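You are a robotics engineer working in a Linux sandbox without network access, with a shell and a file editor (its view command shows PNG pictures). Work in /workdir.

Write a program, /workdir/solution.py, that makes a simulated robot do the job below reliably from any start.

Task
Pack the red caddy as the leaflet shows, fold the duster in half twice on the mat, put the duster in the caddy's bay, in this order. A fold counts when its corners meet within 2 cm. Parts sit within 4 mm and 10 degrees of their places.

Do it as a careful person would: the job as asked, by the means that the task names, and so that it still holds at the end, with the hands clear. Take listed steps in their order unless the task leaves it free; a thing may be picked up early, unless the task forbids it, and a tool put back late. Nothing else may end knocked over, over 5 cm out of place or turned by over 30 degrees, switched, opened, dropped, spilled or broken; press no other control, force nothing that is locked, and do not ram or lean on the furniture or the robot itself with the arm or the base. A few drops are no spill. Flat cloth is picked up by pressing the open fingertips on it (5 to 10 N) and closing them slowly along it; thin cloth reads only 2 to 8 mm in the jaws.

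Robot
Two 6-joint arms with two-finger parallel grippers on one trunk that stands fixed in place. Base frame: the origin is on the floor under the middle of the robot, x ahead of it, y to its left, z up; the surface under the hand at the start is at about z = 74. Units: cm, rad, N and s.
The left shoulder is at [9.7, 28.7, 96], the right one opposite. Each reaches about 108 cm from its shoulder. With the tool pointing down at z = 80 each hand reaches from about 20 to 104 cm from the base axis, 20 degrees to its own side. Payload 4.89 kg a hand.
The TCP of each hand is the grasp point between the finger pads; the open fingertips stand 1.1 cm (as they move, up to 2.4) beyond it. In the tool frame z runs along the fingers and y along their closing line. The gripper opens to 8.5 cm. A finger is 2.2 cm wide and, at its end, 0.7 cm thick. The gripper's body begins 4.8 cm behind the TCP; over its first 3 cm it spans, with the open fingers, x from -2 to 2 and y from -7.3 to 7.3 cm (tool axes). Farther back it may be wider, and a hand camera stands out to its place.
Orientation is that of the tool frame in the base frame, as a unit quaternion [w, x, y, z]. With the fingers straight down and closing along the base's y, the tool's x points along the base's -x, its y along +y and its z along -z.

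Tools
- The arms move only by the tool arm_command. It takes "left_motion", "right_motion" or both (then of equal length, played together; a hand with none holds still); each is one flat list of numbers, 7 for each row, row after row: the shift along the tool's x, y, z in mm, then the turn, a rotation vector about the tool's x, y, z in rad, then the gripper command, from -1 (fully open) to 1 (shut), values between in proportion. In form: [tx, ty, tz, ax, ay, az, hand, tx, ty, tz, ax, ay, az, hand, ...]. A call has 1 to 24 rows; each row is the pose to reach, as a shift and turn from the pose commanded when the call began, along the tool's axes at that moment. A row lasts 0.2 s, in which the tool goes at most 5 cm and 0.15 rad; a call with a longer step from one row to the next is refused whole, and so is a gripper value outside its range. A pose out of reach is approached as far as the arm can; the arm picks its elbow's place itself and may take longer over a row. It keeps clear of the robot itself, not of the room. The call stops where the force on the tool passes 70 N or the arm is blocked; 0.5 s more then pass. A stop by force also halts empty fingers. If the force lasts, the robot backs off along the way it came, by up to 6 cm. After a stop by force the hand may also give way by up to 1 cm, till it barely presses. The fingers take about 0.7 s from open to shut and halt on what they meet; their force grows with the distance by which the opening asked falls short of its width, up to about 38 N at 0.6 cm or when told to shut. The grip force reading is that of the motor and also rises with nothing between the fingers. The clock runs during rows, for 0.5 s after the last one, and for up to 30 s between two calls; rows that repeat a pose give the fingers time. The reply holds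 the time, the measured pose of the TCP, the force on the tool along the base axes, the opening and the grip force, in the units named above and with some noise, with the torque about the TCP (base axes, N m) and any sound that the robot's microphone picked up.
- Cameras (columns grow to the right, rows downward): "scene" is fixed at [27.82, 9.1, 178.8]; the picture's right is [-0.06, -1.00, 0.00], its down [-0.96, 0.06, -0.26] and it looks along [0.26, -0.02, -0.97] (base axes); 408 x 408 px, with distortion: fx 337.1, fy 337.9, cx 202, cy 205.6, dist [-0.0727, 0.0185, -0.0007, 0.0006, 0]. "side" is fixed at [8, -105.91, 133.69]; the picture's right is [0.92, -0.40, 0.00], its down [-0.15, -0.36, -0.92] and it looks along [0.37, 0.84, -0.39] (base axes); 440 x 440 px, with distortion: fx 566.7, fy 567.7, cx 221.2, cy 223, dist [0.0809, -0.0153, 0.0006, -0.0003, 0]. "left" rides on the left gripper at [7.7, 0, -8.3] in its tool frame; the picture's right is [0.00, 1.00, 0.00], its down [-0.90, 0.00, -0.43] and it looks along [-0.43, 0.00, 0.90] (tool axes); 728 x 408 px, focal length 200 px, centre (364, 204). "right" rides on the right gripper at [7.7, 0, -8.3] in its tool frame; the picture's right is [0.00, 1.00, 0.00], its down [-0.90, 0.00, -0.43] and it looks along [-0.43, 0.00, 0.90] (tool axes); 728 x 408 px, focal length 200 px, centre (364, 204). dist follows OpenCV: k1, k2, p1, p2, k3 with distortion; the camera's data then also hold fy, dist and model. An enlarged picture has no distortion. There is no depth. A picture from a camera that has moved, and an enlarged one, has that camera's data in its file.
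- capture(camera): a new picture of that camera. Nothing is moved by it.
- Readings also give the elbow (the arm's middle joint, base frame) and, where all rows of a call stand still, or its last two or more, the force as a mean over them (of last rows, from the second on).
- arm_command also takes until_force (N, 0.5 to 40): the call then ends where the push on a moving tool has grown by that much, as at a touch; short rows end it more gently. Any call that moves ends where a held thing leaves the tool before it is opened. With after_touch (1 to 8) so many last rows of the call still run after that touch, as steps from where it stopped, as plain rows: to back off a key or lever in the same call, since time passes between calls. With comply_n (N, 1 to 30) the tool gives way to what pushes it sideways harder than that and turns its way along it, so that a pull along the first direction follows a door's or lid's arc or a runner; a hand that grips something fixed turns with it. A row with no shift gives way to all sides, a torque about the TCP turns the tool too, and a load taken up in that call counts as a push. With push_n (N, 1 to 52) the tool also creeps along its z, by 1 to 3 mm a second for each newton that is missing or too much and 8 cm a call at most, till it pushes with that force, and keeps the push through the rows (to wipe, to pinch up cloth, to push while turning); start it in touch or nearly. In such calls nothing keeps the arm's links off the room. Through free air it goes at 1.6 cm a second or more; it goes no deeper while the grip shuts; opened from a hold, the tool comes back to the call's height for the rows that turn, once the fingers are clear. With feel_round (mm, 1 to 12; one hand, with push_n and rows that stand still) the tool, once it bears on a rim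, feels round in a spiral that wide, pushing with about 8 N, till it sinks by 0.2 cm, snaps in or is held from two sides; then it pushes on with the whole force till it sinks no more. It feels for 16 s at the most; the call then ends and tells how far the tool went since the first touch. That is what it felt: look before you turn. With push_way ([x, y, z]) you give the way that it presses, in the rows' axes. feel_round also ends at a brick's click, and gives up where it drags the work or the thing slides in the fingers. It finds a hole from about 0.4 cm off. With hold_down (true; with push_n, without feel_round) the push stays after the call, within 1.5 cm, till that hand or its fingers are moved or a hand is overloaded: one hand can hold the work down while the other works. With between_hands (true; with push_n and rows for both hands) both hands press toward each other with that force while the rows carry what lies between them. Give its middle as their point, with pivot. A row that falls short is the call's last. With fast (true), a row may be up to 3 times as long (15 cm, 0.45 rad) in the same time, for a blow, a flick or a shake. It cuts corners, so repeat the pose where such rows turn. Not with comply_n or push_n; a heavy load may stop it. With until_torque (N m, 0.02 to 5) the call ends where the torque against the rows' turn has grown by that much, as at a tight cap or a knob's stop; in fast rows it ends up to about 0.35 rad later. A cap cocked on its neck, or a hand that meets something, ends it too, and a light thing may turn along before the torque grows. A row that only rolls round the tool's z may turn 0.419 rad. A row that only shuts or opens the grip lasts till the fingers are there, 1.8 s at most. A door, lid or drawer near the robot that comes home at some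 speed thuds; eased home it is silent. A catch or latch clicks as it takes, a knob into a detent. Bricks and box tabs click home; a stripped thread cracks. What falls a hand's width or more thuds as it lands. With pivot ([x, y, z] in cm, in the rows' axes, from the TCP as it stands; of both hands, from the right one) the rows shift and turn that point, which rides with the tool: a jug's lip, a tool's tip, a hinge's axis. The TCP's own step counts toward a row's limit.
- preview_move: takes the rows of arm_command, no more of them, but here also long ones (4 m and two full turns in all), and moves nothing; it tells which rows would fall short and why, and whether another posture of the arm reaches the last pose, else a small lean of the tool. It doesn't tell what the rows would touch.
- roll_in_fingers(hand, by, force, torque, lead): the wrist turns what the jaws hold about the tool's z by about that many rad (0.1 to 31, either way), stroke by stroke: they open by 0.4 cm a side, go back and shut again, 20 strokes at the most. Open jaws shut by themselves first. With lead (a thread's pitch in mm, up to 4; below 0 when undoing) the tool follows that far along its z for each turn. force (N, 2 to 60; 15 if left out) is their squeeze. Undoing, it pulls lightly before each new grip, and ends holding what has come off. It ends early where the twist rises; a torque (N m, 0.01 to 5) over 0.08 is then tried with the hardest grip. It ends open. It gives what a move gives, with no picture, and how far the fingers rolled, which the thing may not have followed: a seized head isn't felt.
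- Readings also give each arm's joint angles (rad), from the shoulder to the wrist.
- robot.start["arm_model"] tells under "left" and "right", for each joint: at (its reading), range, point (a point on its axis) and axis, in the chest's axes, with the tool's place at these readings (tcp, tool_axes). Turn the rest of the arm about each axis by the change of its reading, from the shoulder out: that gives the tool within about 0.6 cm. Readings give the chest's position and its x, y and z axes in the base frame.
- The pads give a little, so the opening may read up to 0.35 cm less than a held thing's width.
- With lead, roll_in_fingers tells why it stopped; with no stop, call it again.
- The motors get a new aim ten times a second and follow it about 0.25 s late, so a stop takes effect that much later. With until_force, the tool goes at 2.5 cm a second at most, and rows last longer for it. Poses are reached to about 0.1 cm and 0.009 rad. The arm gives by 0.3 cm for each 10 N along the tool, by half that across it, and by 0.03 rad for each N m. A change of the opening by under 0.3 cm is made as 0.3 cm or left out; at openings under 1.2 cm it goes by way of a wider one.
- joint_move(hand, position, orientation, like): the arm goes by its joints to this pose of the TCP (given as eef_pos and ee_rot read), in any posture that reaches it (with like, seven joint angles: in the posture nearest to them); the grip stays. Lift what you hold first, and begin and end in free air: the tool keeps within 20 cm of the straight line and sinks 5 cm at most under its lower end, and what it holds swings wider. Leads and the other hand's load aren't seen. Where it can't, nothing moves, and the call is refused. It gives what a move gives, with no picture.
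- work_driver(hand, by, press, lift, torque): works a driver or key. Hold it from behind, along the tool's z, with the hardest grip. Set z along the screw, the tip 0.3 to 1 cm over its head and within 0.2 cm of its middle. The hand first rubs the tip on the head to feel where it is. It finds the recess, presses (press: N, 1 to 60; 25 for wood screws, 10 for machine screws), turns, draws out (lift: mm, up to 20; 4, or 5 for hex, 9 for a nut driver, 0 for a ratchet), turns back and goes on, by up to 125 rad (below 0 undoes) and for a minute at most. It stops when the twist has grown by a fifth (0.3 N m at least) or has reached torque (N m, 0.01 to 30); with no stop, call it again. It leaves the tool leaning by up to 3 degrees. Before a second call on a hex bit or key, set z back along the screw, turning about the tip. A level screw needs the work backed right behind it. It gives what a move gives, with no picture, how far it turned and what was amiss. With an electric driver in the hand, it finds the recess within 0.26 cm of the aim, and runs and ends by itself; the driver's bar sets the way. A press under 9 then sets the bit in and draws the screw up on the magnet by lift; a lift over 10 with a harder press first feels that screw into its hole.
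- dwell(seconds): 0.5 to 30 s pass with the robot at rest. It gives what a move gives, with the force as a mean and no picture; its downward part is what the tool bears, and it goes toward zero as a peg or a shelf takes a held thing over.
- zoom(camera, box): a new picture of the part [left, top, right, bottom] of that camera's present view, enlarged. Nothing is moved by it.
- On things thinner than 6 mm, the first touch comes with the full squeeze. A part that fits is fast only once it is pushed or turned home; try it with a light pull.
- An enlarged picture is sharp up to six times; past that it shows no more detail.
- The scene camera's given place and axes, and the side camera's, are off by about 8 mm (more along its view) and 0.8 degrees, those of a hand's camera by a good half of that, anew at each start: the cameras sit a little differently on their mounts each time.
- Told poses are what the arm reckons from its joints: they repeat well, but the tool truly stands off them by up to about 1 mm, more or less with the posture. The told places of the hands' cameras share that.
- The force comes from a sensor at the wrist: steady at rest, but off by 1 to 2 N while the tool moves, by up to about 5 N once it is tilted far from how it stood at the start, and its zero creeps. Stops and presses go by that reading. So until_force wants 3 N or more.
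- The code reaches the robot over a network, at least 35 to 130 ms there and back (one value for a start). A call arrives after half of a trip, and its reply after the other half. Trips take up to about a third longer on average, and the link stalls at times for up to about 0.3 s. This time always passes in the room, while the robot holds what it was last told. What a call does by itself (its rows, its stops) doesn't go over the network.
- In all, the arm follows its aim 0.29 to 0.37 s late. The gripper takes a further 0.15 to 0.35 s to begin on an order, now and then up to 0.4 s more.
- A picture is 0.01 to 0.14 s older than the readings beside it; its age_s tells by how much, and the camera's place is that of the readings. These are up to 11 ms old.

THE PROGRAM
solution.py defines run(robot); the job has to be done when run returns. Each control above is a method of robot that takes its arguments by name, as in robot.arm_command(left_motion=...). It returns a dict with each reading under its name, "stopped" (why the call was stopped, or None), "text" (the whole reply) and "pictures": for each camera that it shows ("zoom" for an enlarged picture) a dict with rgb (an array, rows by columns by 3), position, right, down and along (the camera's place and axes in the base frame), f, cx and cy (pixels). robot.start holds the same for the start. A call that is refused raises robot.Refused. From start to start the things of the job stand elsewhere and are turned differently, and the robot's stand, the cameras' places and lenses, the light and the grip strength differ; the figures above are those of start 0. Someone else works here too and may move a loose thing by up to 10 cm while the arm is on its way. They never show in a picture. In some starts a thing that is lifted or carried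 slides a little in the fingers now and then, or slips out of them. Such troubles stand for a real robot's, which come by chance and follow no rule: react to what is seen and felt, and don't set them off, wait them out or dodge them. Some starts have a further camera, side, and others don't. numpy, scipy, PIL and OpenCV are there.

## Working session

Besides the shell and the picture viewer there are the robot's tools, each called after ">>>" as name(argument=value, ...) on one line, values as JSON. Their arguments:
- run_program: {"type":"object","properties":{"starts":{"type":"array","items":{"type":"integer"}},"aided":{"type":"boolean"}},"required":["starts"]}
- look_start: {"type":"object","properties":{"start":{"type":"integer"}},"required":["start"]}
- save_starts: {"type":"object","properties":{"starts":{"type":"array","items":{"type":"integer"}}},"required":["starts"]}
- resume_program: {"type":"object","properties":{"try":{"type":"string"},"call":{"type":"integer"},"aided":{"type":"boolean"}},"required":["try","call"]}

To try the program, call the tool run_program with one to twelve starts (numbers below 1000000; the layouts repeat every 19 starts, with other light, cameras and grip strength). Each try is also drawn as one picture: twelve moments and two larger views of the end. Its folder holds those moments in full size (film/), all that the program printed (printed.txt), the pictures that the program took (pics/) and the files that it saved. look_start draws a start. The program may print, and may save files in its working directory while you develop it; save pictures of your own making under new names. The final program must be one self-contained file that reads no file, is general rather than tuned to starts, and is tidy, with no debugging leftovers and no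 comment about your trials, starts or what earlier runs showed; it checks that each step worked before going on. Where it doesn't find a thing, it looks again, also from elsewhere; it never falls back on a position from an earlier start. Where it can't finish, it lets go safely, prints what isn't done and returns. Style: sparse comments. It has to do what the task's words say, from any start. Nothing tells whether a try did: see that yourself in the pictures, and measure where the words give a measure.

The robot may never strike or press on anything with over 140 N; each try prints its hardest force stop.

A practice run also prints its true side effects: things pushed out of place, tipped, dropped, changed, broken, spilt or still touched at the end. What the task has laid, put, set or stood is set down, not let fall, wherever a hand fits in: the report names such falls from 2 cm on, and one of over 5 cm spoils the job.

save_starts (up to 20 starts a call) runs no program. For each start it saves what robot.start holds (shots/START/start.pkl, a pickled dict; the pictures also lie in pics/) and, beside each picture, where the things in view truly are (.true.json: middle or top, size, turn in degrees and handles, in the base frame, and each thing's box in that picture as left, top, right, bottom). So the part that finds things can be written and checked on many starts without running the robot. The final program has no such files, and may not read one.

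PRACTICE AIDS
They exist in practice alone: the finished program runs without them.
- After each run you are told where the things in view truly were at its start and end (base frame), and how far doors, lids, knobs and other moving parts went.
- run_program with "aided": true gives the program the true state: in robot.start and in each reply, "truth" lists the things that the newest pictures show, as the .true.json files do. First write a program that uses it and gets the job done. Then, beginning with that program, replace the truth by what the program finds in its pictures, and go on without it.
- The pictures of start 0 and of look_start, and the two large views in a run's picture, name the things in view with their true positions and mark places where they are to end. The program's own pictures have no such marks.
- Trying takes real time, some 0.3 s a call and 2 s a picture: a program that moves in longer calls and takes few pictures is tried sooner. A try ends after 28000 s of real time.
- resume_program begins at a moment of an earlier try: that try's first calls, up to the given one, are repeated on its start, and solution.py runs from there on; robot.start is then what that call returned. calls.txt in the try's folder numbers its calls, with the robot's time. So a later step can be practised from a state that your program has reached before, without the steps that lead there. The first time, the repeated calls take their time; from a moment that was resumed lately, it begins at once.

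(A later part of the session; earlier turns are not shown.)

View /workdir/w/m1.png

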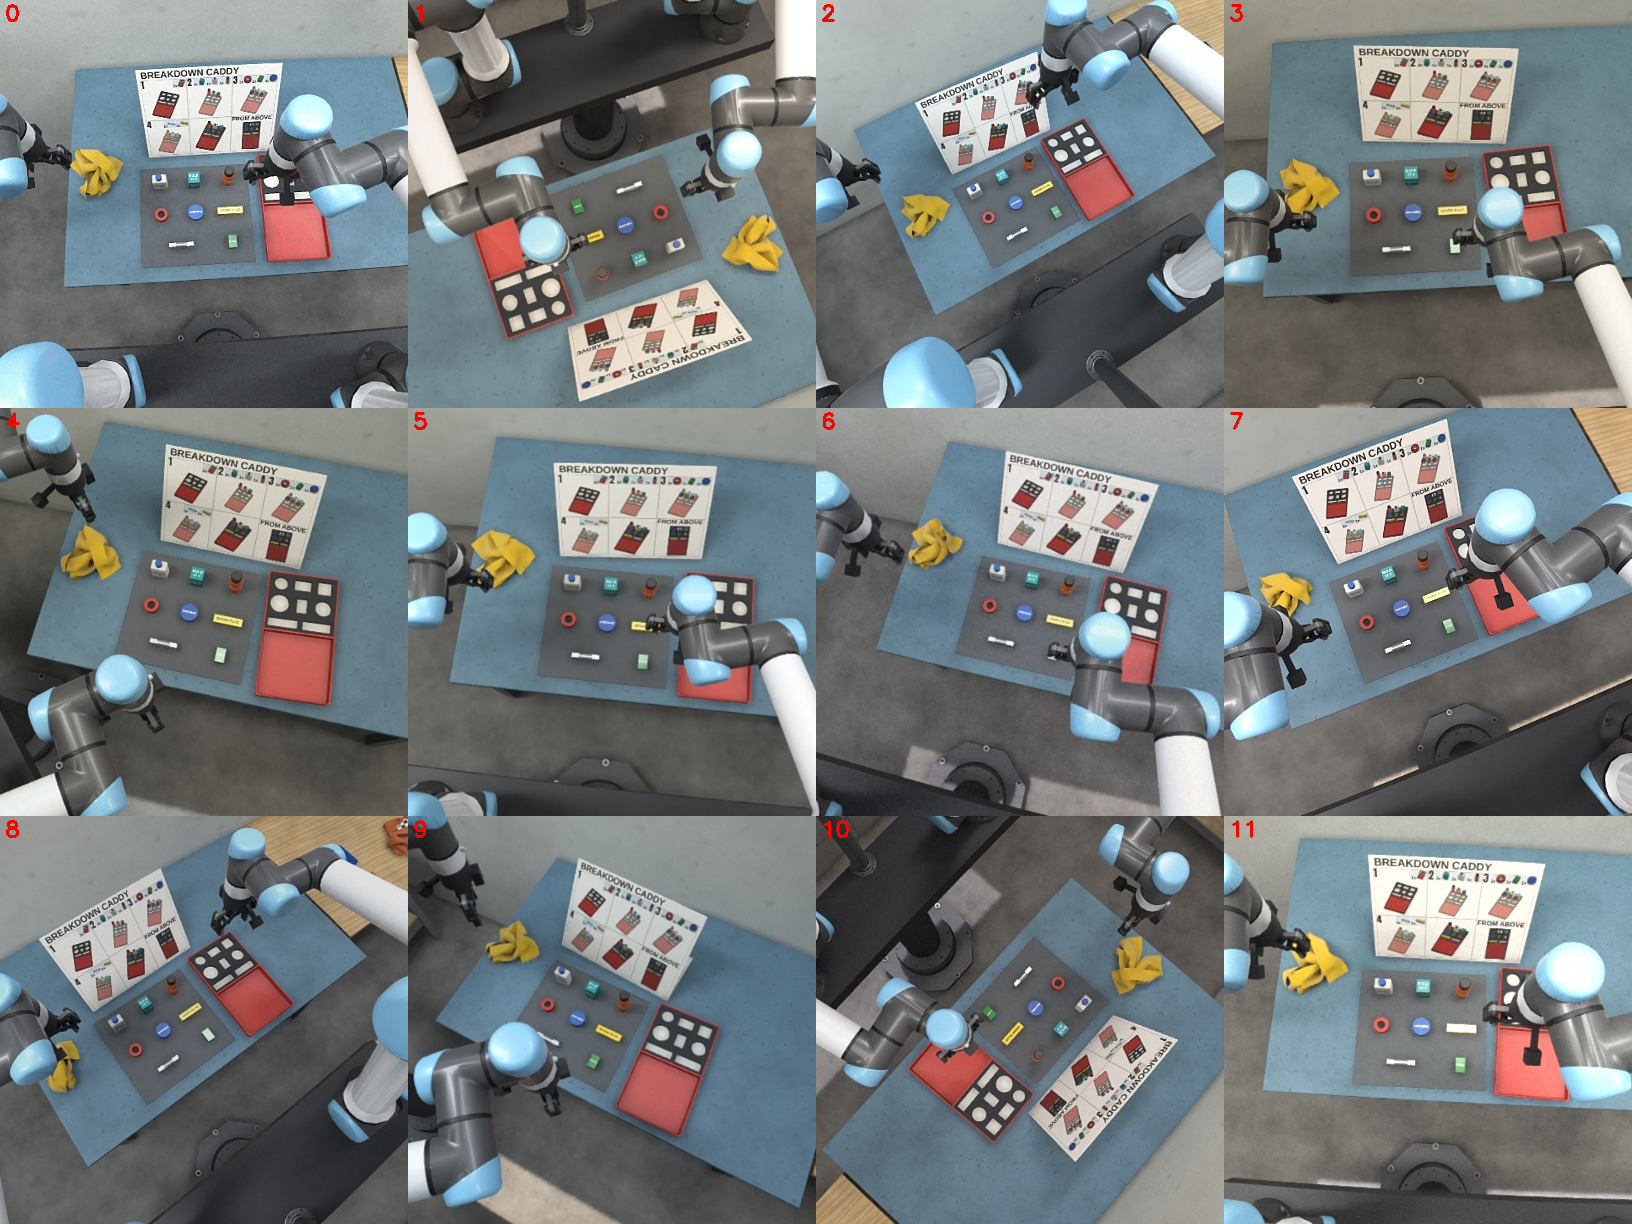

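View /workdir/w/m2.png

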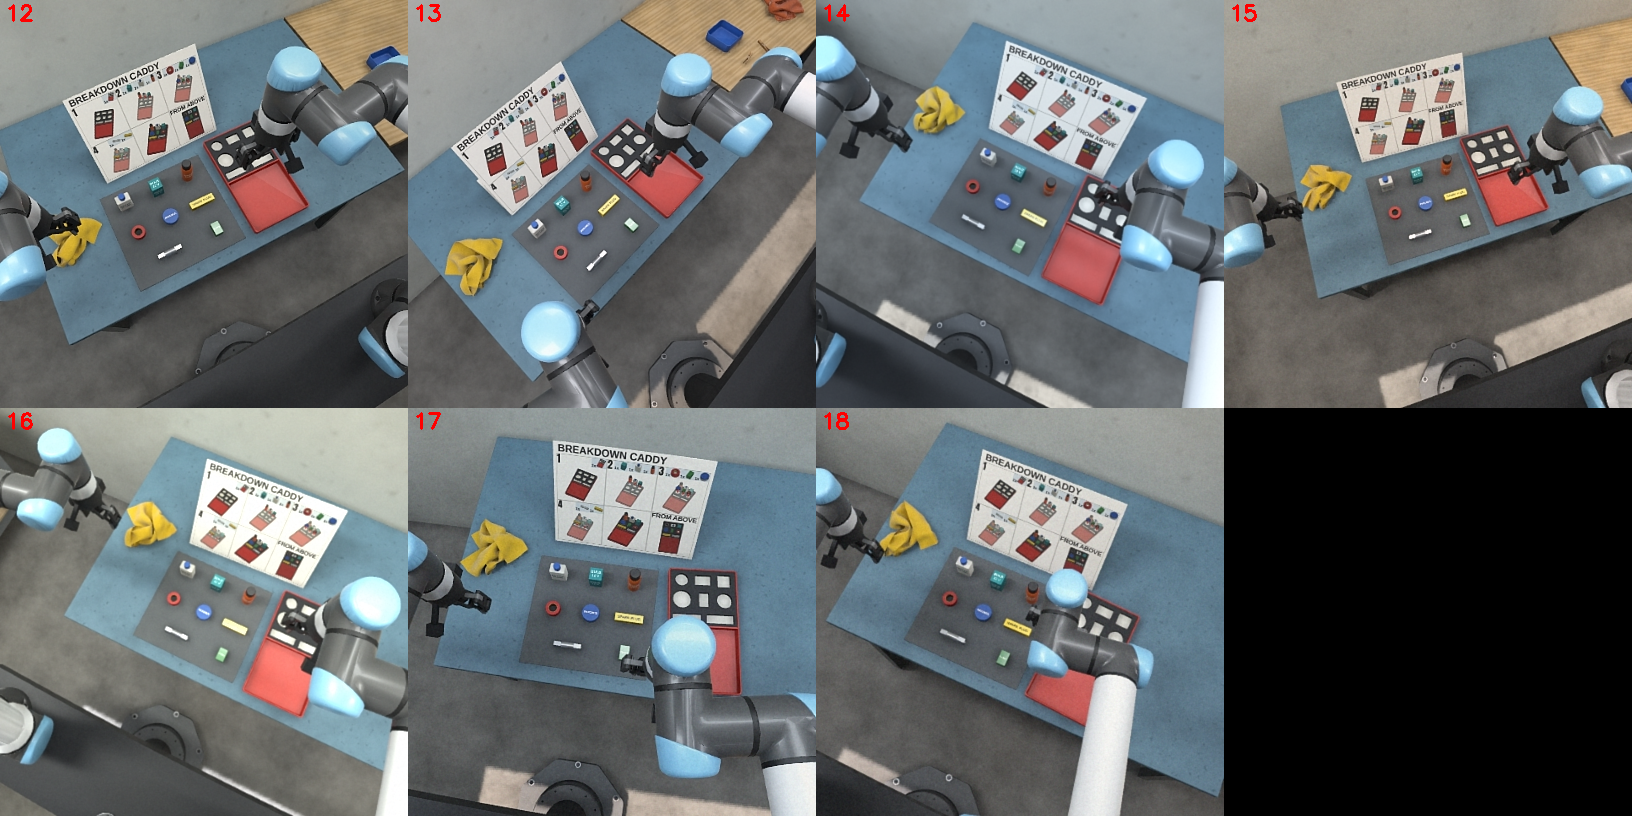

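```bash
cd /workdir; cat > solution.py <<'E'
import numpy as np
def run(robot):
    print([k for k in robot.start])
    print(robot.start.get('truth'))
    print([m for m in dir(robot) if not m.startswith('_')])
    r=robot.zoom(camera='scene',box=[130,55,290,165]); print(r['text']); print({k:(v if k!='rgb' else v.shape) for k,v in r['pictures']['zoom'].items()})
    for b in ([132,60,212,125],[200,60,290,125],[135,105,215,165],[200,100,290,165],[135,160,260,270],[65,140,130,205]):
        robot.zoom(camera='scene',box=b)
    r=robot.zoom(camera='right',box=[200,20,400,250]); print(r['text']); print({k:(v if k!='rgb' else v.shape) for k,v in r['pictures']['zoom'].items()})
    r=robot.zoom(camera='right',box=[310,240,450,380])
    r=robot.zoom(camera='side',box=[270,110,440,270])
    r=robot.arm_command(right_motion=[0,-50,0,0,0,0,-1,0,-100,0,0,0,0,-1])
    print(r['text'], list(r['pictures']), list(r))
    print(r.get('truth'))
E
```

```text
(no output)
```

>>> run_program(starts=[0], aided=true)

```text
start 0: the program ran to its end; ended at 2 s after 11 calls; force stops 0; side effects: none; picture: runs/002_start0/film.png
truly, at the start (base frame, cm): breakdown caddy middle [56.3, -24.0, 75.3], turned -90.0 degrees; chain lube can middle [66.0, -3.5, 79.4], turned -90.0 degrees; brake fluid bottle middle [66.0, 18.5, 78.4], turned -90.0 degrees; bulb carton middle [66.0, 7.5, 77.3], turned -90.0 degrees; patch tin middle [55.5, 7.5, 75.7], turned -90.0 degrees; fuse carton middle [45.5, -3.5, 75.6], turned -90.0 degrees; tape roll middle [55.5, 18.5, 75.4], turned -90.0 degrees; spark plug carton middle [55.5, -3.5, 75.6], turned -90.0 degrees; box spanner middle [45.5, 12.5, 75.5], turned -90.0 degrees; duster middle [71.2, 39.6, 75.9], its own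 corners [[62.3, 42.9, 74.5], [66.5, 39.5, 74.1], [67.9, 34.3, 75.4], [75.4, 49.8, 74.1]], 27% lying open; mat top [55.5, 7.5, 74.5], turned -90.0 degrees; caddy's bay top [47.7, -23.9, 74.3], turned -90.0 degrees; rubber mat middle [55.5, 7.5, 74.2], turned -90.0 degrees; leaflet middle [85.9, 1.3, 87.3], turned -90.0 degrees
truly, at the end (base frame, cm): breakdown caddy middle [56.3, -24.0, 75.3], turned -90.0 degrees; chain lube can middle [66.0, -3.5, 79.4], turned -90.0 degrees; brake fluid bottle middle [66.0, 18.5, 78.4], turned -90.0 degrees; bulb carton middle [66.0, 7.5, 77.3], turned -90.0 degrees; patch tin middle [55.5, 7.5, 75.7], turned -90.0 degrees; fuse carton middle [45.5, -3.5, 75.6], turned -90.0 degrees; tape roll middle [55.5, 18.5, 75.4], turned -90.0 degrees; spark plug carton middle [55.5, -3.5, 75.6], turned -90.0 degrees; box spanner middle [45.5, 12.5, 75.5], turned -90.0 degrees; duster middle [71.2, 39.6, 75.9], its own corners [[62.3, 42.9, 74.5], [66.5, 39.5, 74.1], [67.9, 34.3, 75.4], [75.4, 49.8, 74.1]], 27% lying open; mat top [55.5, 7.5, 74.5], turned -90.0 degrees; caddy's bay top [47.7, -23.9, 74.3], turned -90.0 degrees; rubber mat middle [55.5, 7.5, 74.2], turned -90.0 degrees; leaflet middle [85.9, 1.3, 87.3], turned -90.0 degrees
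the tool's z of: [2.793, -3.142]
chest position: [0.02, 0.01, 96.01]
chest axes: [[1.0, -0.0001, -0.0001], [0.0001, 1.0, -0.0001], [0.0001, 0.0001, 1.0]] [] ['stopped', 'text', 'clock', 'left_eef_pos', 'left_ee_rot', 'left_contact_force', 'left_torque', 'left_opening', 'left_finger_force', 'left_joint angles', 'left_elbow', 'right_eef_pos', 'right_ee_rot', 'right_contact_force', 'right_torque', 'right_opening', 'right_finger_force', 'right_joint angles', 'right_elbow', "right joints allow a turn about the tool's z of", 'chest position', 'chest axes', 'truth', 'pictures']
[{'name': 'breakdown caddy', 'centre': [56.3, -24.0, 75.3], 'size': [20.0, 36.0, 2.6], 'yaw': -90.0, 'tilt': 0, 'foot_top_z': [74.0, 76.6]}, {'name': 'chain lube can', 'centre': [66.0, -3.5, 79.4], 'size': [3.5, 3.5, 9.8], 'yaw': -90.0, 'tilt': 0, 'foot_top_z': [74.5, 84.3]}, {'name': 'brake fluid bottle', 'centre': [66.0, 18.5, 78.4], 'size': [4.4, 2.8, 7.8], 'yaw': -90.0, 'tilt': 0, 'foot_top_z': [74.5, 82.3]}, {'name': 'bulb carton', 'centre': [66.0, 7.5, 77.3], 'size': [3.6, 3.6, 5.6], 'yaw': -90.0, 'tilt': 0, 'foot_top_z': [74.5, 80.1]}, {'name': 'patch tin', 'centre': [55.5, 7.5, 75.7], 'size': [5.0, 5.0, 2.4], 'yaw': -90.0, 'tilt': 0, 'foot_top_z': [74.5, 76.9]}, {'name': 'fuse carton', 'centre': [45.5, -3.5, 75.6], 'size': [2.6, 4.0, 2.2], 'yaw': -90.0, 'tilt': 0, 'foot_top_z': [74.5, 76.7]}, {'name': 'tape roll', 'centre': [55.5, 18.5, 75.4], 'size': [4.2, 4.2, 1.9], 'yaw': -90.0, 'tilt': 0, 'foot_top_z': [74.5, 76.4]}, {'name': 'spark plug carton', 'centre': [55.5, -3.5, 75.6], 'size': [8.0, 2.2, 2.2], 'yaw': -90.0, 'tilt': 0, 'foot_top_z': [74.5, 76.7]}, {'name': 'box spanner', 'centre': [45.5, 12.5, 75.5], 'size': [7.6, 2.3, 2.0], 'yaw': -90.0, 'tilt': 0, 'foot_top_z': [74.5, 76.5]}, {'name':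 'duster', 'centre': [71.2, 39.6, 75.9], 'corners': [[63.1, 39.2, 74.6], [74.7, 31.2, 74.1], [80.1, 46.2, 76.3], [75.4, 49.8, 74.1]], 'top_z': 79.0, 'own_corners': [[62.3, 42.9, 74.5], [66.5, 39.5, 74.1], [67.9, 34.3, 75.4], [75.4, 49.8, 74.1]], 'lies_open': 0.27}, {'name': 'mat', 'top': [55.5, 7.5, 74.5], 'size': [36.0, 33.0], 'yaw': -90.0}, {'name': "caddy's bay", 'top': [47.7, -23.9, 74.3], 'size': [19.2, 18.0], 'yaw': -90.0}, {'name': 'rubber mat', 'centre': [55.5, 7.5, 74.2], 'size': [36.0, 33.0, 0.5], 'yaw': -90.0, 'tilt': 0, 'foot_top_z': [74.0, 74.5]}, {'name': 'leaflet', 'centre': [85.9, 1.3, 87.3], 'size': [42.0, 19.3, 26.5], 'yaw': -90.0, 'tilt': 0, 'foot_top_z': [74.0, 100.5]}]
```

```bash
cd /workdir; ls -R runs/002_start0; head -c 5000 runs/002_start0/printed.txt | cut -c1-1500; cat runs/002_start0/calls.txt
```

```text
runs/002_start0:
calls.txt
film
film.png
pics
printed.txt
solution.py

runs/002_start0/film:
00_0s.png
01_0s.png
02_0s.png
03_0s.png
04_0s.png
05_0s.png
06_2s.png
07_2s.png
08_2s.png
09_2s.png
10_2s.png
11_2s.png

runs/002_start0/pics:
000_left.json
000_left.png
000_right.json
000_right.png
000_scene.json
000_scene.png
000_side.json
000_side.png
001_zoom.json
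001_zoom.png
002_zoom.json
002_zoom.png
003_zoom.json
003_zoom.png
004_zoom.json
004_zoom.png
005_zoom.json
005_zoom.png
006_zoom.json
006_zoom.png
007_zoom.json
007_zoom.png
008_zoom.json
008_zoom.png
009_zoom.json
009_zoom.png
010_zoom.json
010_zoom.png
['stopped', 'text', 'clock', 'left_eef_pos', 'left_ee_rot', 'left_contact_force', 'left_torque', 'left_opening', 'left_finger_force', 'left_joint angles', 'left_elbow', 'right_eef_pos', 'right_ee_rot', 'right_contact_force', 'right_torque', 'right_opening', 'right_finger_force', 'right_joint angles', 'right_elbow', 'chest position', 'chest axes', 'truth', 'pictures', 'arm_model']
[{'name': 'breakdown caddy', 'centre': [56.3, -24.0, 75.3], 'size': [20.0, 36.0, 2.6], 'yaw': -90.0, 'tilt': 0, 'foot_top_z': [74.0, 76.6]}, {'name': 'chain lube can', 'centre': [66.0, -3.5, 79.4], 'size': [3.5, 3.5, 9.8], 'yaw': -90.0, 'tilt': 0, 'foot_top_z': [74.5, 84.3]}, {'name': 'brake fluid bottle', 'centre': [66.0, 18.5, 78.4], 'size': [4.4, 2.8, 7.8], 'yaw': -90.0, 'tilt': 0, 'foot_top_z': [74.5, 82.3]}, {'name': 'bulb carton', 'centre': [66.0, 7.5, 77.3], 'size': [3.6, 3.6, 5.6], 'yaw': -90.0, 'tilt': 0, 'foot_top_z': [74.5, 80.1]}, {'name': 'patch tin', 'centre': [55.5, 7.5, 75.7], 'size': [5.0, 5.0, 2.4], 'yaw': -90.0, 'tilt': 0, 'foot_top_z': [74.5, 76.9]}, {'name': 'fuse carton', 'centre': [45.5, -3.5, 75.6], 'size': [2.6, 4.0, 2.2], 'yaw': -90.0, 'tilt': 0, 'foot_top_z': [74.5, 76.7]}, {'name': 'tape roll', 'centre': [55.5, 18.5, 75.4], 'size': [4.2, 4.2, 1.9], 'yaw': -90.0, 'tilt': 0, 'foot_top_z': [74.5, 76.4]}, {'name': 'spark plug carton', 'centre': [55.5, -3.5, 75.6], 'size': [8.0, 2.2, 2.2], 'yaw': -90.0, 'tilt': 0, 'foot_top_z': [74.5, 76.7]}, {'name': 'box spanner', 'centre': [45.5, 12.5, 75.5], 'size': [7.6, 2.3, 2.0], 'yaw':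 -90.0, 'tilt': 0, 'foot_top_z': [74.5, 76.5]}, {'name': 'duster', 'centre': [71.2, 39.6, 75.9], 'corners': [[63.1, 39.2, 74.6], [74.7, 31.2, 74.1], [80.1, 46.2, 76.3], [75.4, 49.8, 74.1]], 'top_z': 79.0, 'own_corners': [[62.3, 42.9, 74.5], [66.5, 39.5, 74.1], [67.9, 34.3, 75.4], [75.4, 49.8, 74.1]], 'lies_open': 0.27}, {'name': 'm
['Refused', 'start']
2.51 times; it has an f, cx and cy of its own
{'position': array([ 27.82,   9.1 , 178.8 ]), 'right': array([-0.0614, -0.9981,  0.    ]), 'down': array([-0.9647,  0.0594, -0.2566]), 'along': array([ 0.2562, -0.0158, -0.9665]), 'f': 844.7, 'cx': 183.5, 'cy': 446.2, 'age_s': 0.117, 'rgb': (408, 408, 3)}
1.77 times; it has an f, cx and cy of its own
{'position': array([ 47.19, -11.17, 113.43]), 'right': array([-7.e-04,  1.e+00,  6.e-04]), 'down': array([9.028e-01, 3.000e-04, 4.299e-01]), 'along': array([ 4.299e-01,  8.000e-04, -9.028e-01]), 'f': 354.5, 'cx': 477.5, 'cy': 326.4, 'age_s': 0.017, 'rgb': (408, 728, 3)}
clock: 1.9
left_eef_pos: [62.79, 44.13, 102.14]
left_ee_rot: [0.0, -0.001, 1.0, 0.0]
left_contact_force: [-0.1, 0.0, -0.3]
left_torque: [0.01, 0.0, 0.0]
left_opening: 8.51
left_finger_force: 0.0
left_joint angles: [-0.276, 0.183, 0.0, 1.684, 1.868, 1.571, -0.274]
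left_elbow: [13.61, 43.41, 137.79]
right_eef_pos: [54.92, -21.1, 105.16]
right_ee_rot: [0.001, 0.0, 1.0, 0.003]
right_contact_force: [0.9, 0.6, -0.1]
right_torque: [-0.1, 0.15, -0.01]
right_opening: 8.51
right_finger_force: 0.0
right_joint angles: [0.147, 0.077, 0.0, 1.726, 1.805, 1.567, 0.147]
right_elbow: [9.11, -40.79, 138.4]
right joints allow a turn about the tool's z of: [2.793, -3.142]
chest position: [0.02, 0.01, 96.01]
chest axes: [[1.0, -0.0001, -0.0001], [0.0001, 1.0, -0.0001], [0.0001, 0.0001, 1.0]] [] ['stopped', 'text', 'clock', 'left_eef_pos', 'left_ee_rot', 'left_contact_force', 'left_torque', 'left_opening', 'left_finger_force', 'left_joint angles', 'left_elbow', 'right_eef_pos', 'right_ee_rot', 'right_contact_force', 'right_torque', 'right_opening', 'right_finger_force', 'right_joint angles', 'right_elbow', "right joints allow a turn about the tool's z of", 'chest position', 'chest axes', 'truth', 'pictures']
[{'name': 'breakdown caddy', 'centre': [56.3, -24.0, 75.3], 'size': [20.0, 36.0, 2.6], 'yaw': -90.0, 'tilt': 0, 'foot_top_z': [74.0, 76.6]}, {'name': 'chain lube can', 'centre': [66.0, -3.5, 79.4], 'size': [3.5, 3.5, 9.8], 'yaw': -90.0, 'tilt': 0, 'foot_top_z': [74.5, 84.3]}, {'name': 'brake fluid bottle', 'centre': [66.0, 18.5, 78.4], 'size': [4.4, 2.8, 7.8], 'yaw': -90.0, 'tilt': 0, 'foot_top_z': [74.5, 82.3]}, {'name': 'bulb carton', 'centre': [66.0, 7.5, 77.3], 'size': [3.6, 3.6, 5.6], 'yaw': -90.0, 'tilt': 0, 'foot_top_z': [74.5, 80.1]}, {'name': 'patch tin', 'centre': [55.5, 7.5, 75.7], 'size': [5.0, 5.0, 2.4], 'yaw': -90.0, 'tilt': 0, 'foot_top_z': [74.5, 76.9]}, {'name': 'fuse carton', 'centre': [45.5, -3.5, 75.6], 'size': [2.6, 4.0, 2.2], 'yaw': -90.0, 'tilt': 0, 'foot_top_z': [74.5, 76.7]}, {'name': 'tape roll', 'centre': [55.5,
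1 0.1 s zoom
2 0.1 s zoom
3 0.2 s zoom
4 0.3 s zoom
5 0.4 s zoom
6 0.5 s zoom
7 0.6 s zoom
8 0.7 s zoom
9 0.8 s zoom
10 0.8 s zoom
11 1.9 s arm_command
```

```bash
cd /workdir; cat > w/tile.py <<'E'
import sys,cv2,numpy as np
out=sys.argv[1]; cols=int(sys.argv[2]); scale=float(sys.argv[3]); fs=sys.argv[4:]
ims=[cv2.imread(f) for f in fs]
ims=[cv2.resize(i,None,fx=scale,fy=scale,interpolation=cv2.INTER_CUBIC if scale>1 else cv2.INTER_AREA) for i in ims]
H=max(i.shape[0] for i in ims);W=max(i.shape[1] for i in ims)
rows=(len(ims)+cols-1)//cols
c=np.zeros((rows*H,cols*W,3),np.uint8)
import os
for k,i in enumerate(ims):
    cv2.putText(i,os.path.basename(fs[k])[:-4],(3,14),0,0.45,(255,0,255),1)
    c[k//cols*H:k//cols*H+i.shape[0],k%cols*W:k%cols*W+i.shape[1]]=i
cv2.imwrite(out,c)
E
python3 w/tile.py w/a.png 2 2 runs/002_start0/pics/00[2345]_zoom.png;python3 w/tile.py w/b.png 2 1.2 runs/002_start0/pics/00[6789]_zoom.png runs/002_start0/pics/010_zoom.png
```

```text
(no output)
```

View /workdir/w/a.png

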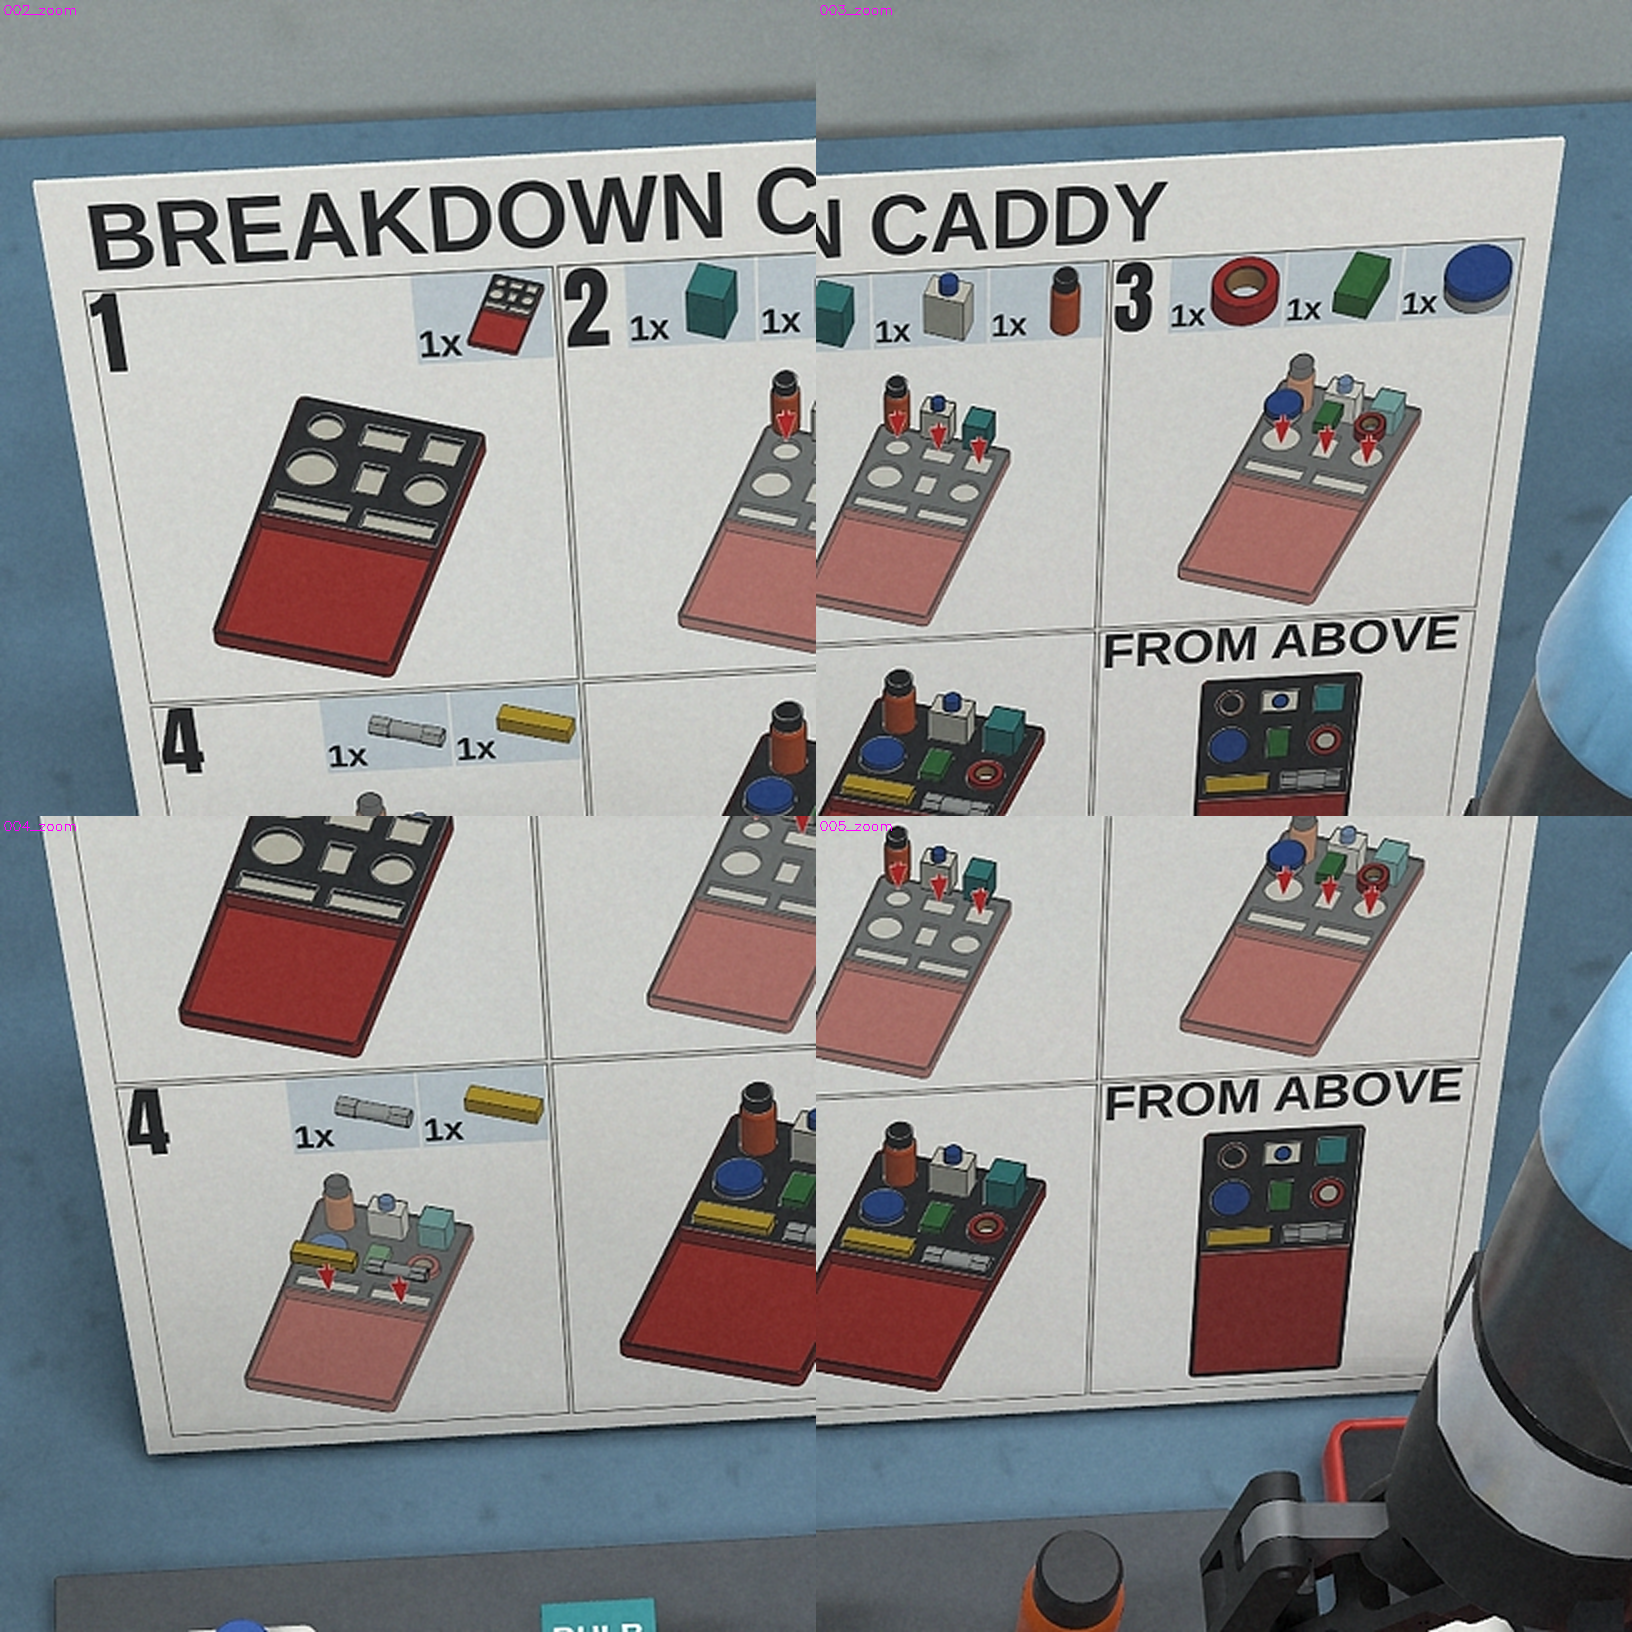

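View /workdir/w/b.png

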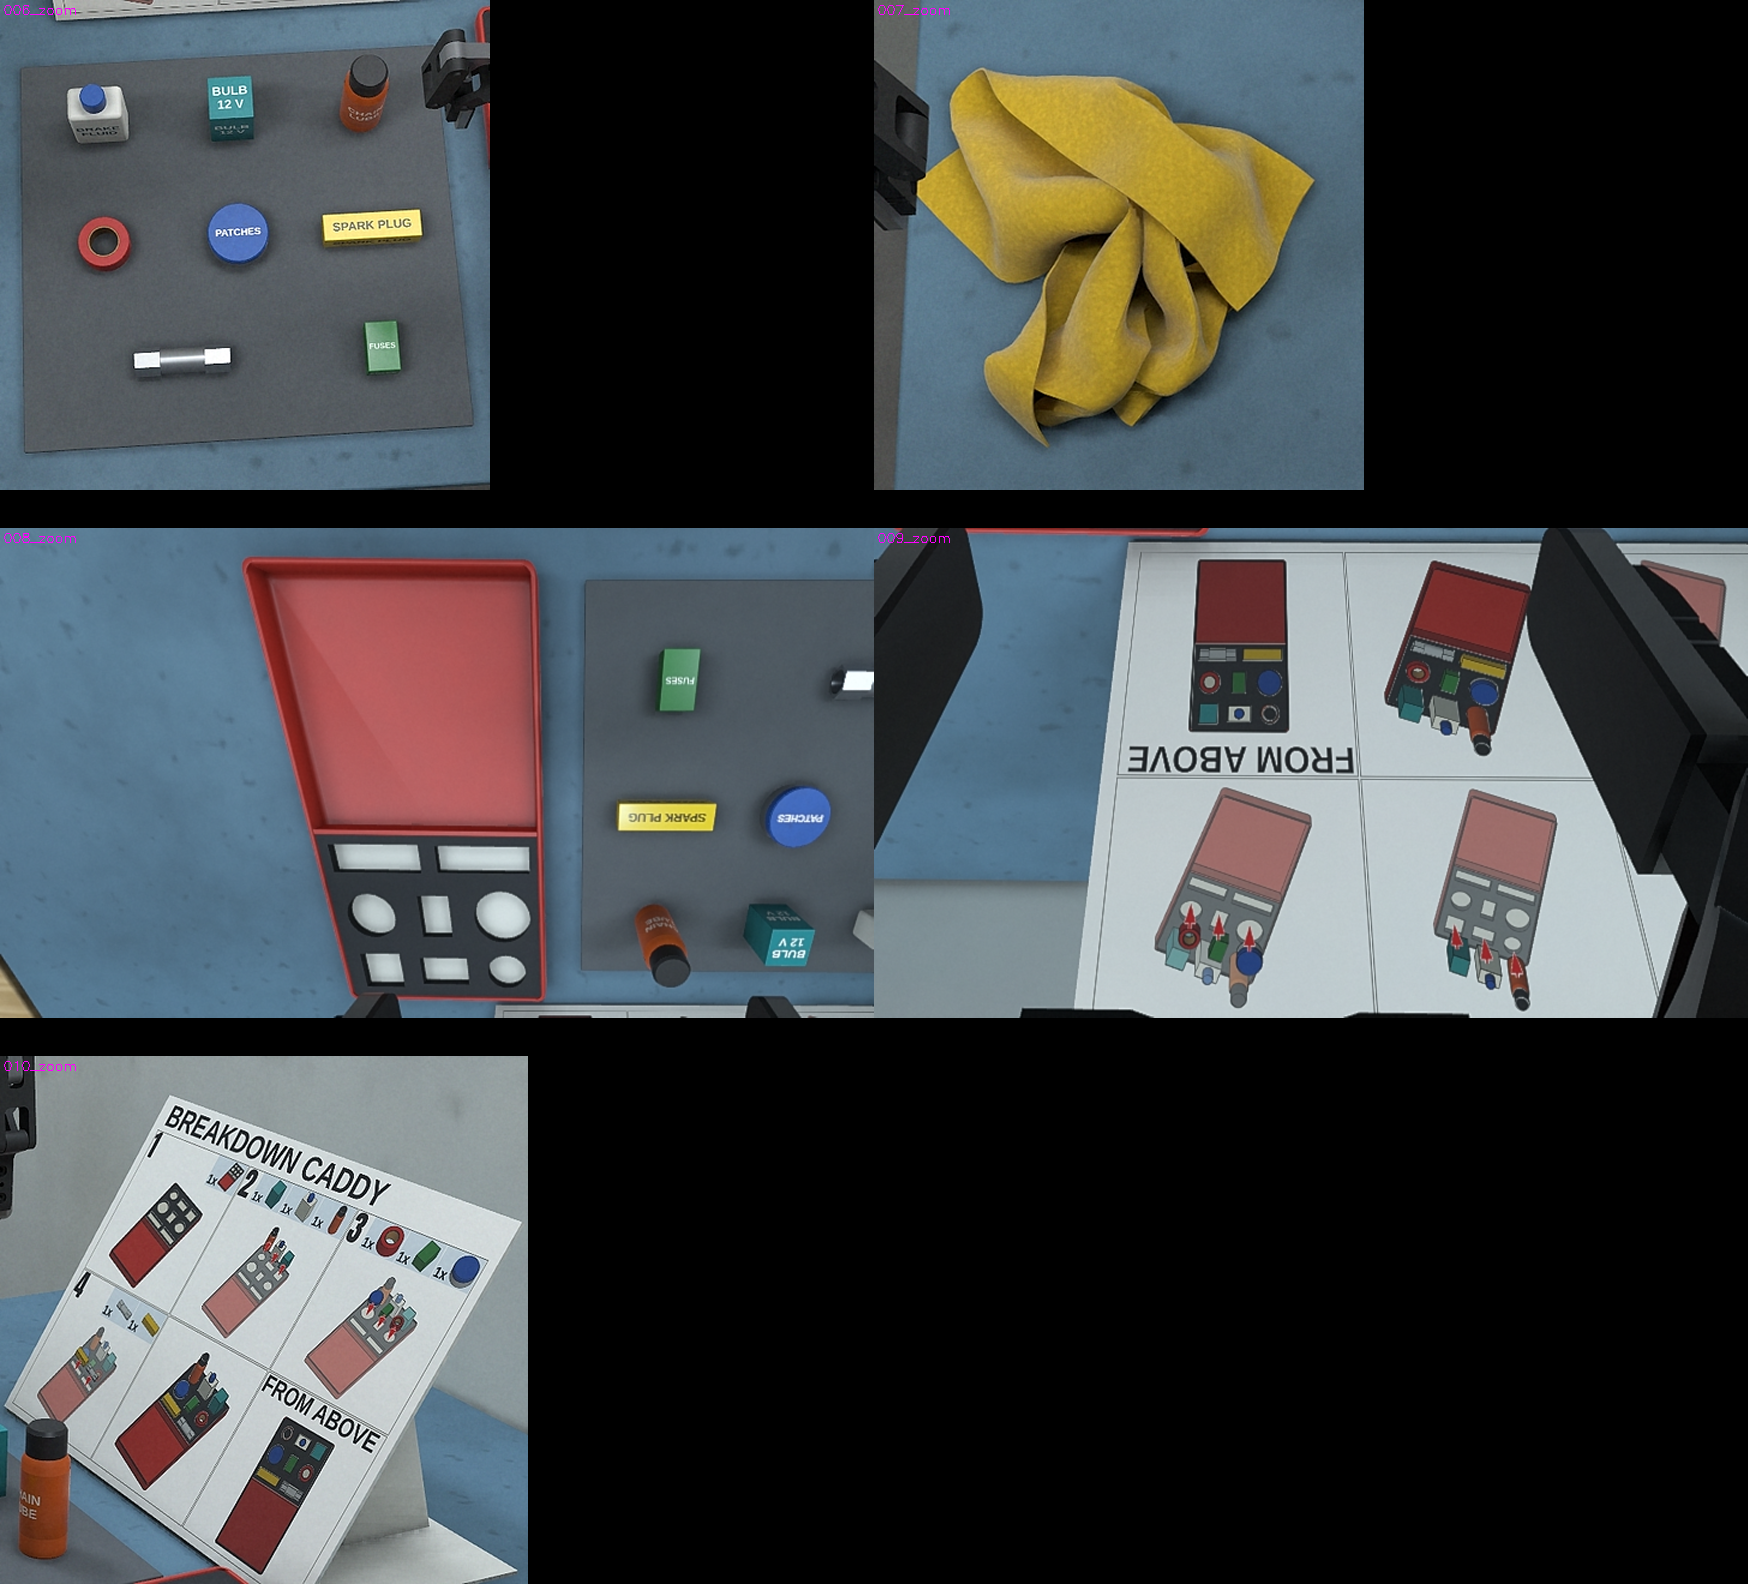

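View /workdir/runs/002_start0/film.png

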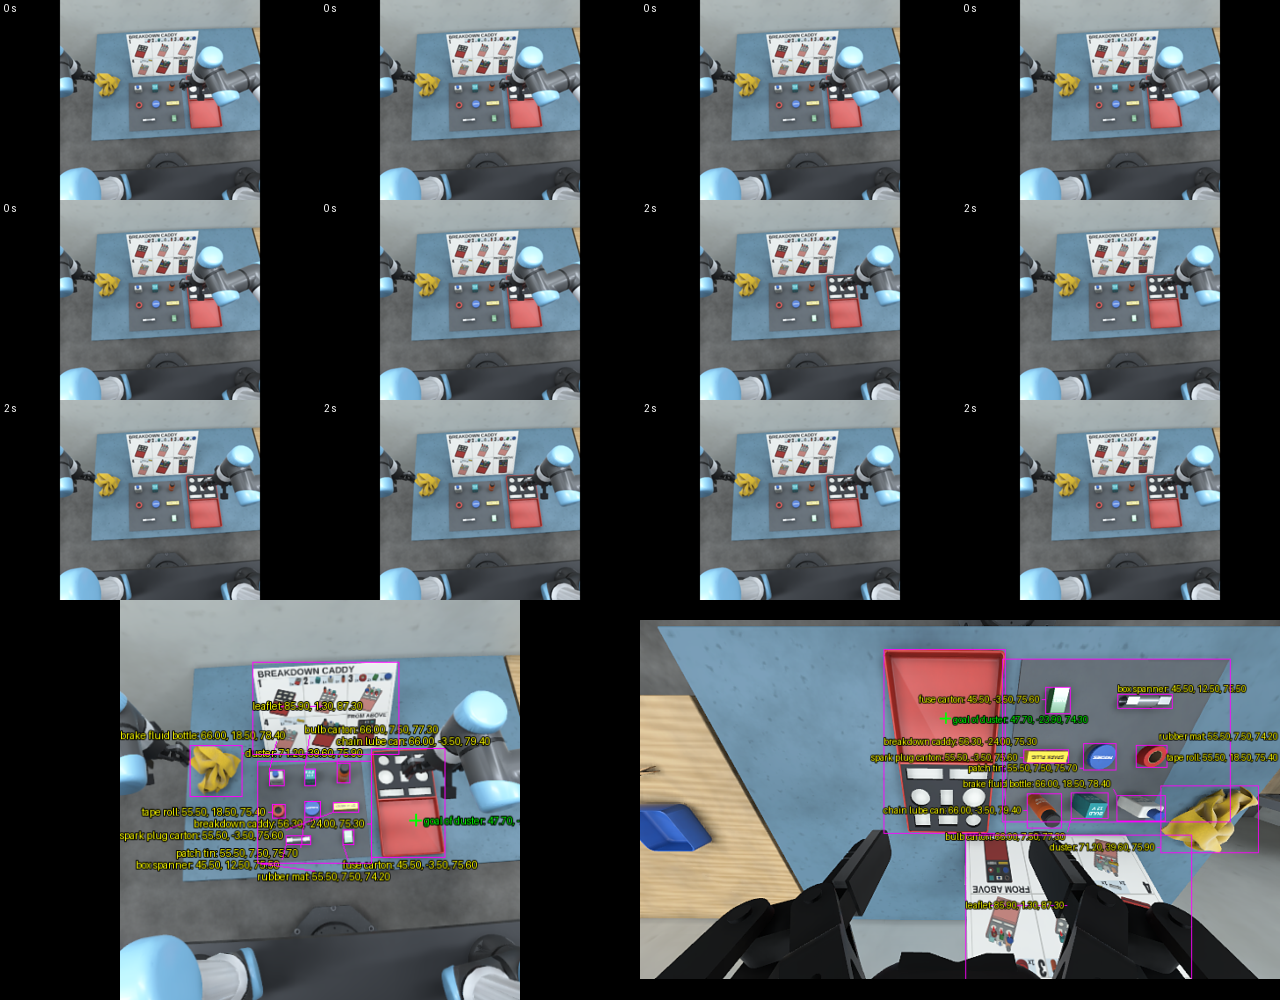

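```bash
cd /workdir; mkdir -p src; cat > src/motion.py <<'E'
import numpy as np
import cv2
from scipy.optimize import least_squares
from scipy.spatial.transform import Rotation

UP = np.array([0.0, 0.0, 1.0])
FULL_OPEN = 8.5


class Failed(Exception):
    pass


def unit(v):
    v = np.asarray(v, float)
    return v / max(np.linalg.norm(v), 1e-9)


def norm(v):
    return float(np.linalg.norm(v))


def at(xy, z):
    return np.array([xy[0], xy[1], z], float)


def heading(angle):
    return np.array([np.cos(angle), np.sin(angle), 0.0])


def bearing(v):
    return float(np.arctan2(v[1], v[0]))


def wrap(angle, period=2 * np.pi):
    return (angle + period / 2) % period - period / 2


def turn(rotvec):
    return Rotation.from_rotvec(rotvec).as_matrix()


def rotvec(matrix):
    return Rotation.from_matrix(matrix).as_rotvec()


def tool_down(yaw, lean=0.0):
    """Tool axes with the fingers down; lean > 0 swings them away from the camera's side."""
    return turn(UP * yaw) @ turn([0, -lean, 0]) @ np.diag([-1.0, 1.0, -1.0])


def tip_length(opening):
    """How far the fingertips stand beyond the TCP."""
    return np.sqrt(5.715 ** 2 - (opening / 2 - 0.5) ** 2) - 3.25


class Arm:
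    def __init__(self, rig, name):
        self.rig, self.name = rig, name
        self.width = FULL_OPEN
        self.sync()

    def read(self, key):
        return np.array(self.rig.reply[f'{self.name}_{key}'], float)

    def measured(self):
        w, x, y, z = self.read('ee_rot')
        return self.read('eef_pos'), Rotation.from_quat([x, y, z, w]).as_matrix()

    def sync(self):
        self.pos, self.rot = self.measured()

    @property
    def opening(self):
        return float(self.read('opening'))

    def rows(self, poses):
        out = []
        for pos, rot, width in poses:
            out += [*(10 * self.rot.T @ (pos - self.pos)), *rotvec(self.rot.T @ rot),
                    np.clip(1 - 2 * width / FULL_OPEN, -1, 1)]
        return [round(float(v), 5) for v in out]

    def line(self, pos=None, rot=None, width=None, step=4.5, count=None, start=None):
        p0, r0, w0 = start or (self.pos, self.rot, self.width)
        p1 = p0 if pos is None else np.asarray(pos, float)
        spin = np.zeros(3) if rot is None else rotvec(r0.T @ rot)
        w1 = w0 if width is None else width
        count = count or max(1, int(np.ceil(max(norm(p1 - p0) / step, norm(spin) / 0.14))))
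        return [(p0 + (p1 - p0) * t, r0 @ turn(spin * t), w0 + (w1 - w0) * t) for t in np.arange(1, count + 1) / count]

    def play(self, poses, **options):
        return self.rig.play({self: poses}, **options)

    def move(self, pos=None, rot=None, width=None, step=4.5, count=None, hold=0, **options):
        poses = self.line(pos, rot, width, step, count)
        return self.play(poses + poses[-1:] * hold, **options)


class Rig:
    def __init__(self, robot):
        self.robot = robot
        self.reply = robot.start
        self.left, self.right = Arm(self, 'left'), Arm(self, 'right')

    def play(self, plans, **options):
        length = max(map(len, plans.values()))
        plans = {arm: poses + poses[-1:] * (length - len(poses)) for arm, poses in plans.items()}
        for first in range(0, length, 24):
            chunk = {arm: poses[first:first + 24] for arm, poses in plans.items()}
            motions = {f'{arm.name}_motion': arm.rows(poses) for arm, poses in chunk.items()}
            self.reply = self.robot.arm_command(**motions, **options)
            stopped = self.reply['stopped']
            for arm, poses in chunk.items():
                arm.pos, arm.rot, arm.width = poses[-1]
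                if stopped or 'push_n' in options or norm(arm.read('eef_pos') - arm.pos) > 0.6:
                    arm.sync()
            if stopped:
                return stopped
        return None
E
cat > src/exp1.py <<'E'

def run(robot):
    rig=Rig(robot); a=rig.right
    T={t['name']:t for t in robot.start['truth']}
    c=np.array(T['breakdown caddy']['centre'])
    R=tool_down(0)
    def show(tag): print(tag,rig.reply['stopped'],rig.reply['right_eef_pos'],rig.reply['right_contact_force'],rig.reply['right_opening'],rig.reply['clock'])
    for yaw,lean,z,d in ((0,0,92,0),(0,-0.44,92,0),(np.pi/2,0,92,0),(-np.pi/2,0,92,0),(0,0,86,0)):
        R=tool_down(yaw,lean)
        tgt=at(c+[9,0,0],76)
        look=R@np.array([-0.43,0,0.9]); 
        cam=tgt-look*((z+8-76)/-look[2])
        a.move(cam-R@np.array([7.7,0,-8.3]),R,hold=2)
        show('view')
        robot.capture(camera='right')
        robot.zoom(camera='right',box=[364-182,204-102,364+182,204+102])
    R=tool_down(0)
    a.move(at(c+[0,-20,0],88),R)
    for w in (8.5,7,5.5,4,2,0):
        a.move(at(c+[0,-20,0],78),R,w,hold=4)
        a.move(at(a.pos,74),step=0.25,until_force=4); show(w); print(rig.reply['text'][:300])
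        a.move(at(a.pos,78))
    a.move(at(a.pos,85))
    for off in ([9,6.3,0],[12.2,3,0],[-9,0,0],[0.6,0,0],[-9,9.8,0],[-15,25,0]):
        a.move(at(c+off,85))
        a.move(at(c+off,80))
        a.move(at(a.pos,74),step=0.25,until_force=4); show(off)
        a.move(at(a.pos,85))
    r=robot.preview_move(right_motion=[-700,0,0,0,0,0,-1]); print(r)
E
cat src/motion.py src/exp1.py > solution.py
```

```text
(no output)
```

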